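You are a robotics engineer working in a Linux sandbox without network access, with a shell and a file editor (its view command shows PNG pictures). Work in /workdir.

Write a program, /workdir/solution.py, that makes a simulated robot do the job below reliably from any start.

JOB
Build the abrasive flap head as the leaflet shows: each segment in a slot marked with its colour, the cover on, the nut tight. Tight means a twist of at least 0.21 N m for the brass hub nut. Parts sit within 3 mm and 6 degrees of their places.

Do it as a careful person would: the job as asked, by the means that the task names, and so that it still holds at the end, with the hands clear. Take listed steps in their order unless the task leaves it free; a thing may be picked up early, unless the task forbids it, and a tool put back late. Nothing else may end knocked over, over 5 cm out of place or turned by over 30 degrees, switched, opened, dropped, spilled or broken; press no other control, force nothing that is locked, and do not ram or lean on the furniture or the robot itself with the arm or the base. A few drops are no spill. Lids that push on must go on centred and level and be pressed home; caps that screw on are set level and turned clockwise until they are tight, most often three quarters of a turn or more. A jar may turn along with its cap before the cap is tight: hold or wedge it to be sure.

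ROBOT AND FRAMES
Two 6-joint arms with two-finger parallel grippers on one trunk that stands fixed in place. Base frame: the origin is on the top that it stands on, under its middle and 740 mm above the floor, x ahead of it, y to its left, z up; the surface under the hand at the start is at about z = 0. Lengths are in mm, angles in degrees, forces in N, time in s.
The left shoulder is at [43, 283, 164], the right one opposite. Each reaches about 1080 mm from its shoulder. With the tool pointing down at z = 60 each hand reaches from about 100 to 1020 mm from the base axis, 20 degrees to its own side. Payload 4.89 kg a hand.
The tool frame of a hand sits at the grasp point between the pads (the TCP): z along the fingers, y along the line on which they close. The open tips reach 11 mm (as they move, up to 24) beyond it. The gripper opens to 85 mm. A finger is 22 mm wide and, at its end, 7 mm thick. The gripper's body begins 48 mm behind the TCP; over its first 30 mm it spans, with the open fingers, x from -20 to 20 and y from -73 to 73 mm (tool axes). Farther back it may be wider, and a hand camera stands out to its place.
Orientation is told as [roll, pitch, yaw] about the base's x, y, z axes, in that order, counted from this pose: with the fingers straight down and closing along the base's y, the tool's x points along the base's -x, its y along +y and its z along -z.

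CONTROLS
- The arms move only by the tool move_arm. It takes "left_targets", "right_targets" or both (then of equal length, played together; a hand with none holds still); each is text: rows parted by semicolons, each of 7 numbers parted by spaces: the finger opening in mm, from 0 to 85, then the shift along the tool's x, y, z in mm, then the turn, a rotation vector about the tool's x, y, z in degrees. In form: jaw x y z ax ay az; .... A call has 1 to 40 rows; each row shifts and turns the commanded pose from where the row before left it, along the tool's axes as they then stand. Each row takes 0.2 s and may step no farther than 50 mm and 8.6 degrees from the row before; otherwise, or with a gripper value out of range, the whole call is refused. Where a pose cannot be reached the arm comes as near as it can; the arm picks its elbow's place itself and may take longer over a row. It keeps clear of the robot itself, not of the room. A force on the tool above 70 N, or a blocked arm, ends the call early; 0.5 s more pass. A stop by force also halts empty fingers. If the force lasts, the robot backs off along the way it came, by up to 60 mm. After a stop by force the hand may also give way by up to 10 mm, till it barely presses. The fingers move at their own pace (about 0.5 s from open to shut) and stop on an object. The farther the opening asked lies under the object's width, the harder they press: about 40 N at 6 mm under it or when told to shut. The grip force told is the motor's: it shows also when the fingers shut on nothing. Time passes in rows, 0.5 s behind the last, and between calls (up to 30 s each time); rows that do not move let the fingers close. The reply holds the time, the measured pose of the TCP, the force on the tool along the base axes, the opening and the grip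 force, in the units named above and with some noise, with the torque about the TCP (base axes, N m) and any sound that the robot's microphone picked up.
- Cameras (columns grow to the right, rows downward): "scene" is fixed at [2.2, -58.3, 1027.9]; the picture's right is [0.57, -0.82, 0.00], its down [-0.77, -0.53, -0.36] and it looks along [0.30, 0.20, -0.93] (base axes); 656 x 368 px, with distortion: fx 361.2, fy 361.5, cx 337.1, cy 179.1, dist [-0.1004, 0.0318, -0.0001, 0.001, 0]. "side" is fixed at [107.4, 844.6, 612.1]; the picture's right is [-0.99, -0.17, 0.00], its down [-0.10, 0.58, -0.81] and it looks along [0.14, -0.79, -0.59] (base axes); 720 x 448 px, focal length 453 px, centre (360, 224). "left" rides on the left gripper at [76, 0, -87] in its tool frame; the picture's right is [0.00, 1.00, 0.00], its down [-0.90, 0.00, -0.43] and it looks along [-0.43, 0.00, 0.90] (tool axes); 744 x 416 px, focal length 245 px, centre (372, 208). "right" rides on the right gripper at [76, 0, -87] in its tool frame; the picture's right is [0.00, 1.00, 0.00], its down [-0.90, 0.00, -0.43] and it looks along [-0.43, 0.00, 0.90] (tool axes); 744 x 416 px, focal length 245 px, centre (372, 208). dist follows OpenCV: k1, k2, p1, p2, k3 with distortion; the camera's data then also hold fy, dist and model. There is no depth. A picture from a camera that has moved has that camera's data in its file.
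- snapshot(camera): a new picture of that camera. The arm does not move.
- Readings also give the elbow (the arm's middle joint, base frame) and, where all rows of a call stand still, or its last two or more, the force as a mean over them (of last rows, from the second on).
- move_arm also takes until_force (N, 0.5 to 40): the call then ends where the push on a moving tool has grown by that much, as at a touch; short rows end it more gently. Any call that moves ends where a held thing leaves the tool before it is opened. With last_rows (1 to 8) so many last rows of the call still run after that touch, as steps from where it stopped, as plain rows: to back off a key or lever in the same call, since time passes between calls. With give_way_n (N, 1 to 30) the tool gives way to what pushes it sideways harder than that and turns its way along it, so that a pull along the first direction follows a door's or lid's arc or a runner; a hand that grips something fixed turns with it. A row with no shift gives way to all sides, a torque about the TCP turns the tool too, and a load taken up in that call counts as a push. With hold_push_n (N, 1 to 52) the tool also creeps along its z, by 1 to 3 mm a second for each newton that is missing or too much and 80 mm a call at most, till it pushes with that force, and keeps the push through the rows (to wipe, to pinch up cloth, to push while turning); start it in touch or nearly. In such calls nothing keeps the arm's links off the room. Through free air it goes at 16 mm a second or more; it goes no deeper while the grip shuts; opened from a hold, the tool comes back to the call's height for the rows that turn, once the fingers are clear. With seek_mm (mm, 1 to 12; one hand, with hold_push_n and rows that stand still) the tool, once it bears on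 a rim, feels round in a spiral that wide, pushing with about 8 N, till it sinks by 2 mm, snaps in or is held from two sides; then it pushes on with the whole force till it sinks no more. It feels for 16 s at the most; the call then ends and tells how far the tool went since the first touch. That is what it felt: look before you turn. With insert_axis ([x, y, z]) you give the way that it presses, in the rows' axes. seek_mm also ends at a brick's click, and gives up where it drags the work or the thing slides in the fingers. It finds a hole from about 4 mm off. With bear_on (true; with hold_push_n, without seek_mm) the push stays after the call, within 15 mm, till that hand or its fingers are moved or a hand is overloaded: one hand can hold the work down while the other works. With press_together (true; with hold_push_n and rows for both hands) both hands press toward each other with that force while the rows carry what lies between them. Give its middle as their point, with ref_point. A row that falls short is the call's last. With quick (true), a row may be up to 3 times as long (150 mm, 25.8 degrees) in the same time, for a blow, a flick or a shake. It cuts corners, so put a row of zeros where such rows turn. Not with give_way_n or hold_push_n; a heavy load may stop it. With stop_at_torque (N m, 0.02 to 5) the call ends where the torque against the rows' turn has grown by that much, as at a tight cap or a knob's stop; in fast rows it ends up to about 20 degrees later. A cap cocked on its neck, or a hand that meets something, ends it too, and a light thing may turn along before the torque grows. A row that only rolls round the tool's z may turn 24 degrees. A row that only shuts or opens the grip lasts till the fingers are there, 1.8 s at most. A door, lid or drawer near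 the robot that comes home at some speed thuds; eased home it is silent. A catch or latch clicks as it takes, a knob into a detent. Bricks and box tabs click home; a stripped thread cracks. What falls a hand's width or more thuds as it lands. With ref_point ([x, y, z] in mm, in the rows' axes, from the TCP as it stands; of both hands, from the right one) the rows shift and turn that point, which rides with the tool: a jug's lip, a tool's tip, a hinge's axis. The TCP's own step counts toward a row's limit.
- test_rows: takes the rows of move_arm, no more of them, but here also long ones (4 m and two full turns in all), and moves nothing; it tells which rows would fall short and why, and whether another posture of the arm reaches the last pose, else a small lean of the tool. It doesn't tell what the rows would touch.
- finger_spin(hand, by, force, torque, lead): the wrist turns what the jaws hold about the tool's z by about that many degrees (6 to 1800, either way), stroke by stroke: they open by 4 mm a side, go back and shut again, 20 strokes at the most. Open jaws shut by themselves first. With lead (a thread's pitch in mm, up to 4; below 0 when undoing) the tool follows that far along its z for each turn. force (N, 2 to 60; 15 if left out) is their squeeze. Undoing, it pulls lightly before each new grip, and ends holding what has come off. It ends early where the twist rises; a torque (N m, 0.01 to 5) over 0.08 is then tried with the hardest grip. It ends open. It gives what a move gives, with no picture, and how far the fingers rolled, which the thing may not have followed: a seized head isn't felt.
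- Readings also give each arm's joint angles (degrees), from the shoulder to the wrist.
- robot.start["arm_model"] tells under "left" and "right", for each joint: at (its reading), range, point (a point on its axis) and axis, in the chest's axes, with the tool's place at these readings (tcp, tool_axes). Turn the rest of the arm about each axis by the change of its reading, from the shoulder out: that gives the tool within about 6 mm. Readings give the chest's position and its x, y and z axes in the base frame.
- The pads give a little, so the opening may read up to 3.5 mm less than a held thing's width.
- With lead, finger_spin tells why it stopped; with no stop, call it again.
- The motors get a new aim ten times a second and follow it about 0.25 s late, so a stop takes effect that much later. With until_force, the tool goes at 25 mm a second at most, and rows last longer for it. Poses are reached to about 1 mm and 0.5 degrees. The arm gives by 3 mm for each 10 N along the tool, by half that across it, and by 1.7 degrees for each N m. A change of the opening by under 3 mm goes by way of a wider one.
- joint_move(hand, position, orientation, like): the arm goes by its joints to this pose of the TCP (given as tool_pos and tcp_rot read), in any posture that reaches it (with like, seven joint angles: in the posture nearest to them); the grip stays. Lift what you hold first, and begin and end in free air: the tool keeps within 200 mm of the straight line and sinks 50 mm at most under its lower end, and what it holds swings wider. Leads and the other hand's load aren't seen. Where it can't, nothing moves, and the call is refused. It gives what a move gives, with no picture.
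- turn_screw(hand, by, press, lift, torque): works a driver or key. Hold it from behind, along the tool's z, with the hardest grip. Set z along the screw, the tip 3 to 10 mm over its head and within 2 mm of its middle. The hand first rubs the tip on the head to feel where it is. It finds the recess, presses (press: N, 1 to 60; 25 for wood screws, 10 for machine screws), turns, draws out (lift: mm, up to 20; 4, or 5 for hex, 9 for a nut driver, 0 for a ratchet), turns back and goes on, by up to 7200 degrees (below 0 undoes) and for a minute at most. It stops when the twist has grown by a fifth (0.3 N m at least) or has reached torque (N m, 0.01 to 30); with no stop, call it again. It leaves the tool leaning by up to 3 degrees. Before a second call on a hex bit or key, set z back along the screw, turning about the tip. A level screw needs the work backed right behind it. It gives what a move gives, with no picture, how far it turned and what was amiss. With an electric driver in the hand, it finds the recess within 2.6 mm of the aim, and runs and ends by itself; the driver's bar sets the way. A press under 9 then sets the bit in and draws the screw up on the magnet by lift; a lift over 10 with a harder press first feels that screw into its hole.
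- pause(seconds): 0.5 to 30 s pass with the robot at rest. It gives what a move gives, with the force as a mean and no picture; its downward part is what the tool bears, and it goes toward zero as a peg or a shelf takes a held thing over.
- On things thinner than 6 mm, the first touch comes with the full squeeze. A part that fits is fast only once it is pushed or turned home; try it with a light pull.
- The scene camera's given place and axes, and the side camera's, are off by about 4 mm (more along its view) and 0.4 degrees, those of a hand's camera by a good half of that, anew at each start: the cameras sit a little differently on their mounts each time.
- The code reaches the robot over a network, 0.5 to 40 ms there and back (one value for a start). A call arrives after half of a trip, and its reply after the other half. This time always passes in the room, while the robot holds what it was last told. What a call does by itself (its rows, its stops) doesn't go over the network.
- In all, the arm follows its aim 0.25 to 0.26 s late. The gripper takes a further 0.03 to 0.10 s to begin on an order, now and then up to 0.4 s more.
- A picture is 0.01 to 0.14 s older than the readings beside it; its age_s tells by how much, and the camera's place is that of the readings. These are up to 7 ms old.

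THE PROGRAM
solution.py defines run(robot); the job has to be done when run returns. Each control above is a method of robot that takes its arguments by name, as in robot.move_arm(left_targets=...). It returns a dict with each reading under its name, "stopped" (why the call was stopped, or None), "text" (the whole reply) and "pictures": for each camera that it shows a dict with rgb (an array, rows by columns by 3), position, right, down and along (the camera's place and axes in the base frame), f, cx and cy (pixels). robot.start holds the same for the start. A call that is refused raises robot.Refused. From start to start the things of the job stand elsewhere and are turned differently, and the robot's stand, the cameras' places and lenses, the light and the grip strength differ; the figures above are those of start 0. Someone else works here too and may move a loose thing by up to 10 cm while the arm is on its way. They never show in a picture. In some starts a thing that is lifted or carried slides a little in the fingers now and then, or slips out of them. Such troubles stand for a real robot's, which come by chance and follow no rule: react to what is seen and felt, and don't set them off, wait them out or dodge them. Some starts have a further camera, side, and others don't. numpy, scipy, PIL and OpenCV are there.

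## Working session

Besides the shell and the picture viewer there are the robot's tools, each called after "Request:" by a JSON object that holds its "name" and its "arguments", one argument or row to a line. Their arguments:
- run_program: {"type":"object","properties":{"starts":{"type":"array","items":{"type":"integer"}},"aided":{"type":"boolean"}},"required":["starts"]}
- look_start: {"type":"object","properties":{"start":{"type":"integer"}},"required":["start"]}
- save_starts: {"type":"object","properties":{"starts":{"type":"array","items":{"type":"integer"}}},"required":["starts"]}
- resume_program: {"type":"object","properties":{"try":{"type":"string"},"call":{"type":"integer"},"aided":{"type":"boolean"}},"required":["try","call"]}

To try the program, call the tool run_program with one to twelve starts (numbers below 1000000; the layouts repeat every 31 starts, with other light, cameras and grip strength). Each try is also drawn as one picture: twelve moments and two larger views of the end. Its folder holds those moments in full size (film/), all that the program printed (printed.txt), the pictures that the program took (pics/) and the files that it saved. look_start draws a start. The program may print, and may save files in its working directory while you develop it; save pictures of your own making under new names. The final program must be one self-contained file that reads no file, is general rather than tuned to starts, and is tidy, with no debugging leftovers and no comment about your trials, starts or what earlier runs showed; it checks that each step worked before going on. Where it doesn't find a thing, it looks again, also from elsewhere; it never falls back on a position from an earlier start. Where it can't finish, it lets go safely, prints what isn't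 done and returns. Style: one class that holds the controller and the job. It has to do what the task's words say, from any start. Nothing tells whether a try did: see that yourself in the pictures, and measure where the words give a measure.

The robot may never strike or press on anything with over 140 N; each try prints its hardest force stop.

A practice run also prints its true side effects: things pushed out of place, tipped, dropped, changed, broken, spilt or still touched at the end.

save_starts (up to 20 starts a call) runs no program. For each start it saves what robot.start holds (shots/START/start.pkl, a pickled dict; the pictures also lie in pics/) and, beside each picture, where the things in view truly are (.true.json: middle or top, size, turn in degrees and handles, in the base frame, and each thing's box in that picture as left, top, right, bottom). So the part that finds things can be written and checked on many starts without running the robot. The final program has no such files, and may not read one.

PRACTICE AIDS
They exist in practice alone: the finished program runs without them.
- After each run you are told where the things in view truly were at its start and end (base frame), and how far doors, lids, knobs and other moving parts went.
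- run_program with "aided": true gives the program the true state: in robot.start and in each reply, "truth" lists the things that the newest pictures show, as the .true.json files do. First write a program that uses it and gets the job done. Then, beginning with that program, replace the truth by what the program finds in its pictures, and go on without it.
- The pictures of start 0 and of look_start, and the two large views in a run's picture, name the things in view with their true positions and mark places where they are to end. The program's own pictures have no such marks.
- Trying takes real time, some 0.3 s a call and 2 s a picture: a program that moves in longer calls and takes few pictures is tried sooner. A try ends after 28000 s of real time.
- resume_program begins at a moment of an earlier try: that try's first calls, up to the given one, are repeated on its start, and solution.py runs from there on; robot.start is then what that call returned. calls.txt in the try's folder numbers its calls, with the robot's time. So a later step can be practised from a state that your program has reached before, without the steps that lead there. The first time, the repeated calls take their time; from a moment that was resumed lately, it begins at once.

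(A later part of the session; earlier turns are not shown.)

```bash
cd /workdir && cat build.sh && wc -l src/*
```

```text
#!/bin/bash
# ./build.sh -> final ; ./build.sh dev/x.py -> with dev tail
cd /workdir; cat src/[a-y]_*.py > solution.py; if [ -n "$1" ]; then cat "$@" >> solution.py; else cat src/z_*.py >> solution.py; fi; python3 -m py_compile solution.py
  117 src/a_head.py
  341 src/b_vision.py
   31 src/c_init.py
  192 src/d_kin.py
   88 src/e_move.py
  118 src/f_see.py
  214 src/g_find.py
  227 src/h_hold.py
  291 src/i_job.py
    4 src/z_run.py
 1623 total
```

```bash
cd /workdir && cat src/a_head.py src/b_vision.py src/c_init.py
```

```text
"""Builds the abrasive flap head: red, green and blue segments, then the cover, then the nut.

Lengths are in mm, angles in degrees, poses are 4 x 4 matrices in the base frame.
A segment's frame sits in the middle of its flaps: x runs from the bead to the flaps' tips,
y through their thickness, z from the chamfered end of the bead to its square end.
The frames of the hub, the cover and the nut sit in the middle of their undersides.
"""
from itertools import product
from types import SimpleNamespace as Record

import cv2
import numpy as np
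from scipy.ndimage import gaussian_filter1d
from scipy.sparse.csgraph import dijkstra
from scipy.spatial.transform import Rotation

# The robot.
UP = np.array([0.0, 0.0, 1.0])
TOOL_DOWN = np.diag([-1.0, 1.0, -1.0, 1.0])
SIDE = {"left": -1, "right": 1}
OTHER = {"left": "right", "right": "left"}
UPPER_ARM, FOREARM, WRIST_OFFSET, WRIST_LINK, TOOL_LENGTH = 425.0, 392.0, 134.0, 100.0, 242.0
TABLE = np.array([(-110.0, -660.0), (640.0, 660.0)])  # two corners of the area in which things are sought
TRAVEL_HEIGHT = 92.0  # whatever stands on the table is lower, but for the leaflet

# The parts.
COLOURS = ("red", "green", "blue")  # in the leaflet's order, and that of the marks round the hub
SLOTS = 9
PLATE_TOP, HUB_TOP, STUD_TOP = 10.0, 50.0, 80.0
SLOT_RADIUS = 22.5
HALF_FLAP = np.array([15.9, 6.0, 19.5])
BEAD_X = -31.0
COVER_HEIGHT, NUT_HEIGHT, NUT_WIDTH, THREAD_PITCH = 16.0, 18.0, 32.0, 1.25
NUT_SEAT = HUB_TOP + COVER_HEIGHT
LEAFLET_WIDTH, LEAFLET_HEIGHT, LEAFLET_LEAN = 420.0, 297.0, 27.0


def unit(v):
    return v / np.maximum(np.linalg.norm(v, axis=-1, keepdims=True), 1e-9)


def dot(a, b):
    return (a * b).sum(-1)


def shift(x=0.0, y=0.0, z=0.0):
    pose = np.eye(4)
    pose[:3, 3] = x, y, z
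    return pose


def turn(x=0.0, y=0.0, z=0.0):
    """The pose of a rotation vector."""
    pose = np.eye(4)
    pose[:3, :3] = cv2.Rodrigues(np.radians([x, y, z], dtype=float))[0]
    return pose


def turn_between(a, b):
    """The rotation vector from pose a to pose b, in the axes of a."""
    return Rotation.from_matrix(a[:3, :3].T @ b[:3, :3]).as_rotvec(degrees=True)


def relative(a, b):
    """Pose b in the frame of pose a."""
    return np.linalg.solve(a, b)


def place(pose, points):
    return np.asarray(points, float) @ pose[:3, :3].T + pose[:3, 3]


def distance(a, b):
    return float(np.linalg.norm(a[:3, 3] - b[:3, 3]))


def heading(pose):
    return float(np.degrees(np.arctan2(pose[1, 0], pose[0, 0])))


def tilt(axis):
    """The angle between a unit vector and the vertical."""
    return float(np.degrees(np.arccos(np.clip(axis[2], -1, 1))))


def raised(pose, height):
    return shift(z=height) @ pose


def straight(a, b, step=45.0, angle=8.0):
    """Evenly spaced poses from a (left out) to b."""
    rotation = turn_between(a, b)
    count = max(1, int(np.ceil(distance(a, b) / step)), int(np.ceil(np.linalg.norm(rotation) / angle)))
    return [shift(*(b[:3, 3] - a[:3, 3]) * t) @ a @ turn(*rotation * t) for t in np.arange(1, count + 1) / count]


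def tip_reach(jaw):
    """How far the fingertips reach beyond the TCP at this opening."""
    return float(np.interp(jaw, [0, 12, 30, 50, 65, 85], [24.0, 24.4, 23.5, 21.1, 17.7, 11.0]))


def box_distance(points, pose, half):
    excess = np.abs((points - pose[:3, 3]) @ pose[:3, :3]) - half
    return np.linalg.norm(np.maximum(excess, 0), axis=-1) + np.minimum(excess.max(-1), 0)


def cylinder_distance(points, pose, radius, height):
    local = (points - pose[:3, 3]) @ pose[:3, :3]
    out = np.hypot(local[..., 0], local[..., 1]) - radius
    over = np.abs(local[..., 2] - height / 2) - height / 2
    return np.hypot(np.maximum(out, 0), np.maximum(over, 0)) + np.minimum(np.maximum(out, over), 0)


def capsule_distance(points, a, b, radius):
    along = np.clip(dot(points - a, b - a) / dot(b - a, b - a), 0, 1)
    return np.linalg.norm(points - a - along[..., None] * (b - a), axis=-1) - radius

def prism(corners, low, high):
    """A convex body: its corners counter-clockwise, first below and then above."""
    return np.array([(x, y, z) for z in (low, high) for x, y in corners])


def box(half, x=0.0, z=0.0):
    return prism([(-1, 1), (-1, -1), (1, -1), (1, 1)], -1.0, 1.0) * half + (x, 0, z)


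def ring(radius, height, count):
    angles = np.linspace(0, 2 * np.pi, count, endpoint=False)
    return np.column_stack([radius * np.cos(angles), radius * np.sin(angles), np.full(count, height)])


def cylinder(radius, low, high, x=0.0, count=36):
    return prism(ring(radius / np.cos(np.pi / count), 0, count)[:, :2] + (x, 0), low, high)


def slot_frame(slot):
    return turn(z=360 / SLOTS * slot)


def seat(slot):
    """Where a segment belongs, in the hub's frame."""
    return slot_frame(slot) @ shift(SLOT_RADIUS - BEAD_X, 0, PLATE_TOP + HALF_FLAP[2])


def colour_of(slot):
    return COLOURS[slot % len(COLOURS)]


MAST_PLATE = shift(-26, 0, 94), (99, 28, 10)

# The looks of the parts: convex bodies, each with the layer of a view in which it stands out.
FLAP = prism([(-15.9, 6), (-15.9, -6), (14.9, -6), (15.9, -2), (15.9, 2), (14.9, 6)], -19.5, 19.5)
FLAP_TOP = prism(FLAP[:6, :2], 19.5, 19.5)
HOLDER = [box((2, 5, 19.5), x=-17.9), box((4, 1.5, 19.5), x=-24), cylinder(3.2, -19.5, 19.5, BEAD_X, 16)]
LOOKS = {colour: [(colour, FLAP)] for colour in COLOURS}
LOOKS["cover"] = [("light", cylinder(28.8, 4, 4)), ("dark", cylinder(4.5, COVER_HEIGHT, COVER_HEIGHT, count=12))]
LOOKS["nut"] = [("nut", cylinder(15.4, NUT_HEIGHT, NUT_HEIGHT)), ("dark", cylinder(4.3, NUT_HEIGHT, NUT_HEIGHT, count=12))]
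HUES = {"red": (-15, 13, 0.42), "green": (100, 140, 0.3), "blue": (208, 235, 0.40),  # from, to, least saturation
        "wood": (16, 36, 0.24)}
CONTRAST = {"red": 8, "green": 8, "blue": 8, "light": 20, "ratio": 10, "nut": 14}  # what counts as a clear step in a layer
ON_TABLE = np.array([10, 10, 0.01, 0.01, 0.01, 10])  # how far a fit may shift and turn a thing, along its own axes
FREE = np.full(6, 10.0)
WIDE = (6, 6, 4, 4, 3, 2, 1.5)  # how far, in pixels, the rounds of a fit from a rough guess seek their edges

# Gripping: for the round parts the height of the grip, their width there, and how low the fingertips may go.
ROUND_GRIPS = {"cover": (13.0, 25.0, 5.2), "nut": (9.0, NUT_WIDTH, 2.0)}
# Putting on: how far above its place a part meets the rim of its fit, and below which height it has gone in.
ENTRIES = {colour: (HUB_TOP - PLATE_TOP, 28.0) for colour in COLOURS}
ENTRIES.update(cover=(STUD_TOP - HUB_TOP, 20.0), nut=(STUD_TOP - NUT_SEAT, 10.0))
NUT_GRIP_HEIGHT = 26.0  # of the TCP above the nut's underside
SNUG_TORQUE = 0.13  # N m, at which the nut is felt to bear on the cover
FIRM_TORQUES = (0.38, 0.38, 0.38, 0.32, 0.28, 0.28)  # for stroke after stroke; well over the 0.21 N m of the job
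MOST_GOES = 14  # at one step
NO_LOAD = np.zeros((0, 4))
LOAD_SPHERES = {colour: np.array(list(product((-27, -9, 9), [0], (-12, 0, 12), [9.0]))) for colour in COLOURS}
LOAD_SPHERES.update(cover=np.insert(ring(24, 4, 12), 3, 6, axis=1), nut=np.insert(ring(8, 9, 6), 3, 10, axis=1))


def gap(kind, pose, solids):
    """How far a part in this pose is from the nearest of the solids."""
    spheres = LOAD_SPHERES[kind]
    return min((function(place(pose, spheres[:, :3]), *shape) - spheres[:, 3]).min() for function, *shape in solids)


def project(view, points):
    local = (np.asarray(points, float) - view.camera[:3, 3]) @ view.camera[:3, :3]
    return local[..., :2] / np.maximum(local[..., 2:], 5) * view.focal + view.centre


def back_project(view, pixels, height):
    """Where the rays through the pixels meet a level plane."""
    rays = np.insert((pixels - view.centre) / view.focal, 2, 1, axis=-1) @ view.camera[:3, :3].T
    return view.camera[:3, 3] + rays * (height - view.camera[2, 3]) / np.minimum(rays[..., 2:], -1e-3)


def sample(image, pixels, outside=0.0, method=cv2.INTER_LINEAR):
    if not pixels.size:
        return np.zeros(pixels.shape[:-1])
    grid = np.float32(pixels).reshape(-1, pixels.shape[-2], 2)
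    return cv2.remap(image, grid, None, method, borderValue=outside).reshape(pixels.shape[:-1])


def paint(view, bodies, canvas=None, value=1):
    """Draws the silhouettes of convex bodies."""
    canvas = np.zeros(view.size, np.uint8) if canvas is None else canvas
    for body in bodies:
        depths = (body - view.camera[:3, 3]) @ view.camera[:3, 2] - 20
        ahead = depths > 0
        if ahead.any():
            share = depths[ahead, None] / (depths[ahead, None] - depths[~ahead])
            cut = body[ahead, None] + share[..., None] * (body[~ahead] - body[ahead, None])
            pixels = project(view, np.vstack([body[ahead], cut.reshape(-1, 3)]))
            cv2.fillConvexPoly(canvas, cv2.convexHull(np.int32(pixels * 16)), value, shift=4)
    return canvas


def unhidden(view, pixels):
    return sample(view.hidden, pixels, 1.0, cv2.INTER_NEAREST) == 0


def masked(view, hidden):
    """The view with another mask of what it does not show."""
    return Record(**{**vars(view), "hidden": hidden})


def develop(view, rgb):
    """Adds a white-balanced picture to a view, as layers for finding edges and as masks of the colours."""
    red, green, blue = cv2.split(rgb)
    light, yellow = (red + green + blue) / 3, np.maximum(np.minimum(red, green) - blue, 0)
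    view.layers = {"red": red - light, "green": green - light, "blue": blue - light, "light": light / 3, "dark": -light / 3,
                   "wood": yellow, "nut": (yellow + np.maximum(light - 110, 0)) / 2, "ratio": 40 * np.log(light + 10)}
    hue, saturation, value = cv2.split(cv2.cvtColor(cv2.GaussianBlur(rgb, (0, 0), 0.7), cv2.COLOR_RGB2HSV))
    view.masks = {kind: np.uint8(((hue - low) % 360 < high - low) & (saturation > least) & (saturation * value > 7))
                  for kind, (low, high, least) in HUES.items()}


def outline(view, bodies, first_side=True):
    """Points round the faces of prisms that a view shows, with their outward normals in the picture and their weights.

    The first side can be left out: on the flaps it is covered by their black holder.
    """
    edges = []
    for body in bodies:
        low, high = np.split(body, 2)
        next_low, next_high = np.roll(low, -1, axis=0), np.roll(high, -1, axis=0)
        up, eye = np.cross(low[1] - low[0], low[2] - low[1]), view.camera[:3, 3]
        top, bottom = up @ (eye - high[0]) > 0, up @ (eye - low[0]) < 0
        sides = dot(np.cross(next_low - low, up), eye - low) > 0
        sides[0] &= first_side
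        for a, b, left, right in ((high, next_high, top, sides), (low, next_low, sides, bottom), (high, low, sides, np.roll(sides, 1))):
            edges += [np.stack([a, b], 1)[left & ~right], np.stack([b, a], 1)[right & ~left]]
    edges = np.concatenate(edges)
    runs = np.diff(project(view, edges), axis=1)[:, 0]
    lengths = np.hypot(*runs.T)
    counts = np.clip(lengths // 4, 1, 24).astype(int)
    edge = np.repeat(np.arange(len(edges)), counts)
    along = ((np.arange(len(edge)) - (counts.cumsum() - counts)[edge] + 0.75) / (counts[edge] + 0.5))[:, None]
    return (1 - along) * edges[edge, 0] + along * edges[edge, 1], unit(runs[edge, ::-1] * (-1, 1)), np.minimum(lengths[edge] / 4, 1)


def find_edges(layer, pixels, normals, reach):
    """How far along each normal the layer falls most steeply, and how steeply (0 where it has no edge)."""
    steps = np.arange(-reach - 2, reach + 2.1, 0.5)
    profiles = sample(layer, pixels[:, None] + steps[:, None] * normals[:, None], method=cv2.INTER_CUBIC)
    slopes = -2 * gaussian_filter1d(profiles, 1.5, order=1, mode="nearest")
    peak = slopes[:, 4:-4].argmax(1) + 4
    before, top, after = (slopes[np.arange(len(peak)), peak + k] for k in (-1, 0, 1))
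    offsets = steps[peak] + np.clip((after - before) / np.maximum(4 * (2 * top - before - after), 1e-6), -0.5, 0.5)
    return offsets, np.where((top >= before) & (top >= after), np.maximum(top, 0), 0)


def levers(frame, points, gradients):
    """How quantities with these gradients at the points change as the points shift and turn with a frame."""
    return np.hstack([gradients @ frame[:3, :3], np.radians(np.cross(points - frame[:3, 3], gradients)) @ frame[:3, :3]])


def fit(views, pose, looks, freedom, reaches=(4, 3, 2, 1.5, 1.5), camera_freedom=(1e-3,) * 6):
    """Moves a model till its outlines lie on the edges in the views. Gives the pose and the share of outline that fits.

    With camera_freedom, the cameras of the views move too, all alike on their mount.
    """
    layers = sorted({layer for layer, _ in looks})
    groups = list(product(views, layers))  # each has an unknown of its own: how much the blur widens its shapes
    stiffness = (0.5 / np.concatenate([freedom, camera_freedom, np.full(len(groups), 0.2)])) ** 2
    moved, share = np.zeros(len(stiffness)), 0.0
    for reach in reaches:
        table = []
        for group, (view, layer) in enumerate(groups):
            points, normals, weights = outline(view, [place(pose, body) for name, body in looks if name == layer], layer not in COLOURS)
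            pixels = project(view, points)
            offsets, slopes = find_edges(view.layers[layer], pixels, normals, reach)
            depths = np.maximum((points - view.camera[:3, 3]) @ view.camera[:3, 2], 5)
            gradients = np.column_stack([normals * view.focal, -dot(normals, pixels - view.centre)])
            gradients = gradients @ view.camera[:3, :3].T / depths[:, None]
            rows = np.hstack([levers(pose, points, gradients), -levers(view.camera, points, gradients),
                              np.eye(len(groups))[[group] * len(points)]])
            table.append((rows, offsets, weights * unhidden(view, pixels), slopes ** 4 / (slopes ** 4 + 1.5)))
        rows, offsets, weights, trust = (np.concatenate(column) for column in zip(*table))
        step = np.zeros(len(moved))
        for scale in reach * np.array([1, 0.5, 0.3, 0.25]):
            weighted = rows.T * (weights * trust / (1 + ((offsets - rows @ step) / scale) ** 2))
            step = np.linalg.solve(weighted @ rows + np.diag(stiffness), weighted @ offsets - stiffness * moved)
        moved[:12] += step[:12]
        pose = pose @ shift(*step[:3]) @ turn(*step[3:6])
        for view in views:
            view.camera = view.camera @ shift(*step[6:9]) @ turn(*step[9:12])
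        share = (weights * trust)[np.abs(offsets - rows @ step) < 0.8].sum() / (weights.sum() + 1)
    return pose, float(share)


def overhead(view, image, corner, shape, cell, height, outside=np.nan):
    """An image of a view laid on a level grid, with rows along x and columns along y."""
    points = np.dstack([*(np.indices(shape) * cell + np.reshape(corner, (2, 1, 1))), np.full(shape, height)])
    pixels = project(view, points)
    return np.where(unhidden(view, pixels), sample(image, pixels), outside)


def search(views, pattern, headings, cell):
    """Slides a pattern over the table. Gives the pose where it matches best, and how well (1 at the most).

    The pattern lists (layer, point, other point) where the layer is to be higher at the point than at the other.
    """
    rim = int(max(np.hypot(*point[:2]) for _, *pair in pattern for point in pair) / cell) + 2
    size = np.int32((TABLE[1] - TABLE[0]) / cell)
    planes = {(layer, round(point[2])) for layer, *pair in pattern for point in pair}
    maps = {(layer, z): np.float32([overhead(view, view.layers[layer], TABLE[0] - rim * cell, size + 2 * rim, cell, z)
                                    for view in views]) for layer, z in planes}
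    best = (None, -1.0)
    for angle in headings:
        rotation = turn(z=angle)

        def window(layer, point):
            row, column = np.int32(np.round(place(rotation, point)[:2] / cell)) + rim
            return maps[layer, round(point[2])][:, row:row + size[0], column:column + size[1]]

        total, count = np.zeros(size, np.float32), np.zeros(size, np.float32)
        for layer, high, low in pattern:
            contrast = np.clip((window(layer, high) - window(layer, low)) / CONTRAST[layer], -1, 1)
            total += np.nansum(contrast, axis=0)
            count += np.isfinite(contrast).sum(0)
        scores = total / np.maximum(count, 0.8 * len(pattern))
        if scores.max() > best[1]:
            spot = TABLE[0] + cell * np.array(np.unravel_index(cv2.blur(scores, (3, 3)).argmax(), scores.shape))
            best = shift(*spot) @ rotation, float(scores.max())
    return best


def patches(view, kind, clutter):
    """Roughly where on the table the view shows patches of a kind's colour that have the size of a part."""
    mask = cv2.morphologyEx(view.masks[kind] & ~view.hidden & ~clutter, cv2.MORPH_CLOSE, np.ones((3, 3), np.uint8))
    stats, middles = cv2.connectedComponentsWithStats(mask)[2:]
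    spots = back_project(view, middles[1:], 18)
    areas = stats[1:, cv2.CC_STAT_AREA] * ((spots - view.camera[:3, 3]) @ view.camera[:3, 2] / view.focal) ** 2
    on_table = (spots[:, :2] == np.clip(spots[:, :2], *TABLE)).all(1)
    return [spots[i] for i in np.argsort(-areas) if on_table[i] and 150 < areas[i] < 6000]


def round_spots(view, kind, floor, least):
    """Where, if anywhere, the view shows the disc of the cover or the nut as it lies at the height of floor."""
    layer, radius, height = {"cover": ("ratio", 29, 4), "nut": ("nut", 15.5, NUT_HEIGHT)}[kind]
    pattern = [(layer, *pair) for pair in zip(ring(radius - 5, floor + height, 16), ring(radius + 6, floor + height, 16))]
    pose, score = search([view], pattern, [0], 3)
    return [raised(pose, floor)[:3, 3]] if score > least else []


def is_same(part, kind, spot):
    """Whether a thing of this kind that is seen at this spot is the known part."""
    return part.kind == kind and np.hypot(*(part.pose[:2, 3] - spot[:2])) < (22 if part.measured else 34)


def overlap(views, colour, pose):
    """How well the coloured silhouette of a segment agrees with what the views show in and round it, from 0 to 1."""
    shares = []
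    for view in views:
        middle = np.int32(np.clip(project(view, pose[:3, 3]), 0, view.size[::-1]))
        half = int(40 * view.focal / distance(view.camera, pose)) + 1
        window = tuple(slice(max(0, at - half), at + half) for at in middle[::-1])
        model = paint(view, [place(pose, FLAP)])
        near = cv2.dilate(model[window], np.ones((half // 2 | 1,) * 2, np.uint8)) & ~view.hidden[window]
        if relative(pose, view.camera)[0, 3] < -HALF_FLAP[0]:
            paint(view, [place(pose, body) for body in HOLDER], model, 0)
        model, mask = model[window] & near, view.masks[colour][window] & near
        shares.append((model & mask).sum() / max((model | mask).sum(), 1))
    return float(np.mean(shares))


def edge_strength(view, points, normals, reach=1.0):
    """How clear an edge in brightness lies at each point, from 0 to 1."""
    pixels = project(view, points)
    slopes = np.maximum(*(find_edges(view.layers["ratio"], pixels, side * normals, reach)[1] for side in (-1, 1)))
    return slopes / (slopes + 2) * unhidden(view, pixels)


def holder_evidence(views, colour, pose):
    """How clearly the views show the black holder of a segment in this pose."""
    total = 100 * overlap(views, colour, pose)
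    for view in views:
        points, normals, weights = outline(view, [place(pose, body) for body in HOLDER])
        pixels, square = project(view, points), np.ones((5, 5), np.uint8)
        flaps = cv2.dilate(paint(view, [place(pose, FLAP)], view.masks[colour].copy()), square)
        inner = cv2.erode(paint(view, [place(pose, body) for body in HOLDER]), square)
        tinted = np.maximum.reduce(list(view.masks.values()))
        evidence = np.where(sample(inner, pixels), (sample(view.layers["light"], pixels) < 8) / 2 - sample(tinted, pixels),
                            edge_strength(view, points, normals) - 0.25)
        total += (weights * (sample(flaps, pixels) == 0) * unhidden(view, pixels)) @ evidence
    return total


def refit_segment(views, colour, pose, propped):
    """Fits a segment anew: flat on the table, unless something may prop it up and the views speak for that."""
    pose, share = fit(views, pose, LOOKS[colour], FREE)
    axis = np.abs(pose[2, :3]).argmax()
    up = pose[:3, axis] * np.sign(pose[2, axis])
    if propped and (tilt(up) > 8 or abs(pose[2, 3] - HALF_FLAP[axis]) > 5):
        return pose
    flat = shift(*pose[:2, 3], HALF_FLAP[axis]) @ turn(*unit(np.cross(up, UP)) * tilt(up)) @ shift(*-pose[:3, 3]) @ pose
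    flat, flat_share = fit(views, flat, LOOKS[colour], sliding(flat), (3, 2, 1.5, 1.5) if propped else WIDE)
    return flat if flat_share > share - (0.15 if propped else 0.35) or propped and tilt(up) < 3.5 else pose


def sliding(pose):
    """The freedom of a thing that stays level."""
    vertical = np.abs(pose[2, :3]) == np.abs(pose[2, :3]).max()
    return np.where([*~vertical, *vertical], 10, 0.001)


def chamfer_evidence(view, pose):
    """Positive where a view of a lying segment shows the bead's chamfer at the end that the pose has it."""
    arc = ring(3.2, 0, 72)
    arc = arc[unit(arc) @ unit(relative(pose, view.camera)[:3, 3] - (BEAD_X, 0, 0)) > 0.35] + (BEAD_X, 0, 0)
    steps = []
    for end in (-1, 1):
        inner, outer = (sample(view.layers["ratio"], project(view, place(pose, arc + end * z * UP))) for z in (17.3, 18.6))
        steps.append(np.abs(gaussian_filter1d(outer - inner, 1.5)).mean())
    return float(np.log(steps[0] / steps[1]))


def find_segment(views, colour, spots, solids):
    """The pose of the segment that the views show toward these spots, one for each, and how well it fits (1 at best)."""
    across = [np.eye(3) - np.outer(*[unit(spot - view.camera[:3, 3])] * 2) for view, spot in zip(views, spots)]
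    crossing = np.linalg.solve(sum(across) + 1e-6 * np.eye(3), sum(map(np.dot, across, spots)))
    starts = [(shift(), 19.5), (shift(), 30), (turn(x=90), 8), (turn(x=45), 18), (turn(x=-45), 18), (turn(y=90), 16)]
    if crossing[2] > 30:
        starts += [(attitude, crossing[2]) for attitude, _ in starts[1:]]
    trials = []
    for attitude, height in starts:
        middle = np.linalg.solve(sum(across) + np.outer(UP, UP), sum(map(np.dot, across, spots)) + UP * height)
        pose = max((shift(*middle) @ turn(z=angle) @ attitude for angle in range(0, 360, 12)),
                   key=lambda option: overlap(views, colour, option))
        for option in (pose, pose @ turn(z=180)):
            option, share = fit(views, option, LOOKS[colour], 2 * FREE, WIDE)
            trials.append(((share + 2 * overlap(views, colour, option)) / 3, option))
    quality, pose = max(trials, key=lambda trial: trial[0])
    pose = pose if pose[2, 2] > 0 else pose @ turn(x=180)
    options = [refit_segment(views, colour, option, gap(colour, option, solids) < 8) for option in (pose, pose @ turn(z=180))]
    return max(options, key=lambda option: holder_evidence(views, colour, option)), quality



class FlapHeadBuilder:
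    """The controller of both arms and the job."""

    def __init__(self, robot):
        self.robot = robot
        self.reading = robot.start
        self.arms = {hand: self.describe_arm(hand) for hand in SIDE}
        self.leaflet = None
        self.hub = None
        self.blocks = []
        self.loose = []  # the parts that are known to lie about
        self.seated = {}  # slot -> pose of its segment in the hub's frame
        self.straightenings = [0] * SLOTS  # how often each has had to be set straight
        self.covered = False
        self.nut_height = None  # of the nut's underside, once it is on the stud
        self.snug = self.tight = False
        self.searches = 0  # how often the table has been searched for the part that is needed next
        self.failed = []  # tool poses from which a look or a grasp has not worked

    def describe_arm(self, hand):
        start = self.robot.start
        model, picture, tool = start["arm_model"][hand], start["pictures"][hand], self.tool(hand)
        camera = shift(*picture["position"])
        axes = np.column_stack([picture["right"], picture["down"], picture["along"]])
        camera[:3, :3] = Rotation.from_matrix(axes).as_matrix()
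        return Record(aim=tool, jaw=85.0, load=np.zeros((0, 4)), mount=relative(tool, camera),
                      gains=None, calibrated=False,
                      base=np.add(model["point"][0], start["chest position"]),
                      limits=np.delete(model["range"], 2, axis=0))
```

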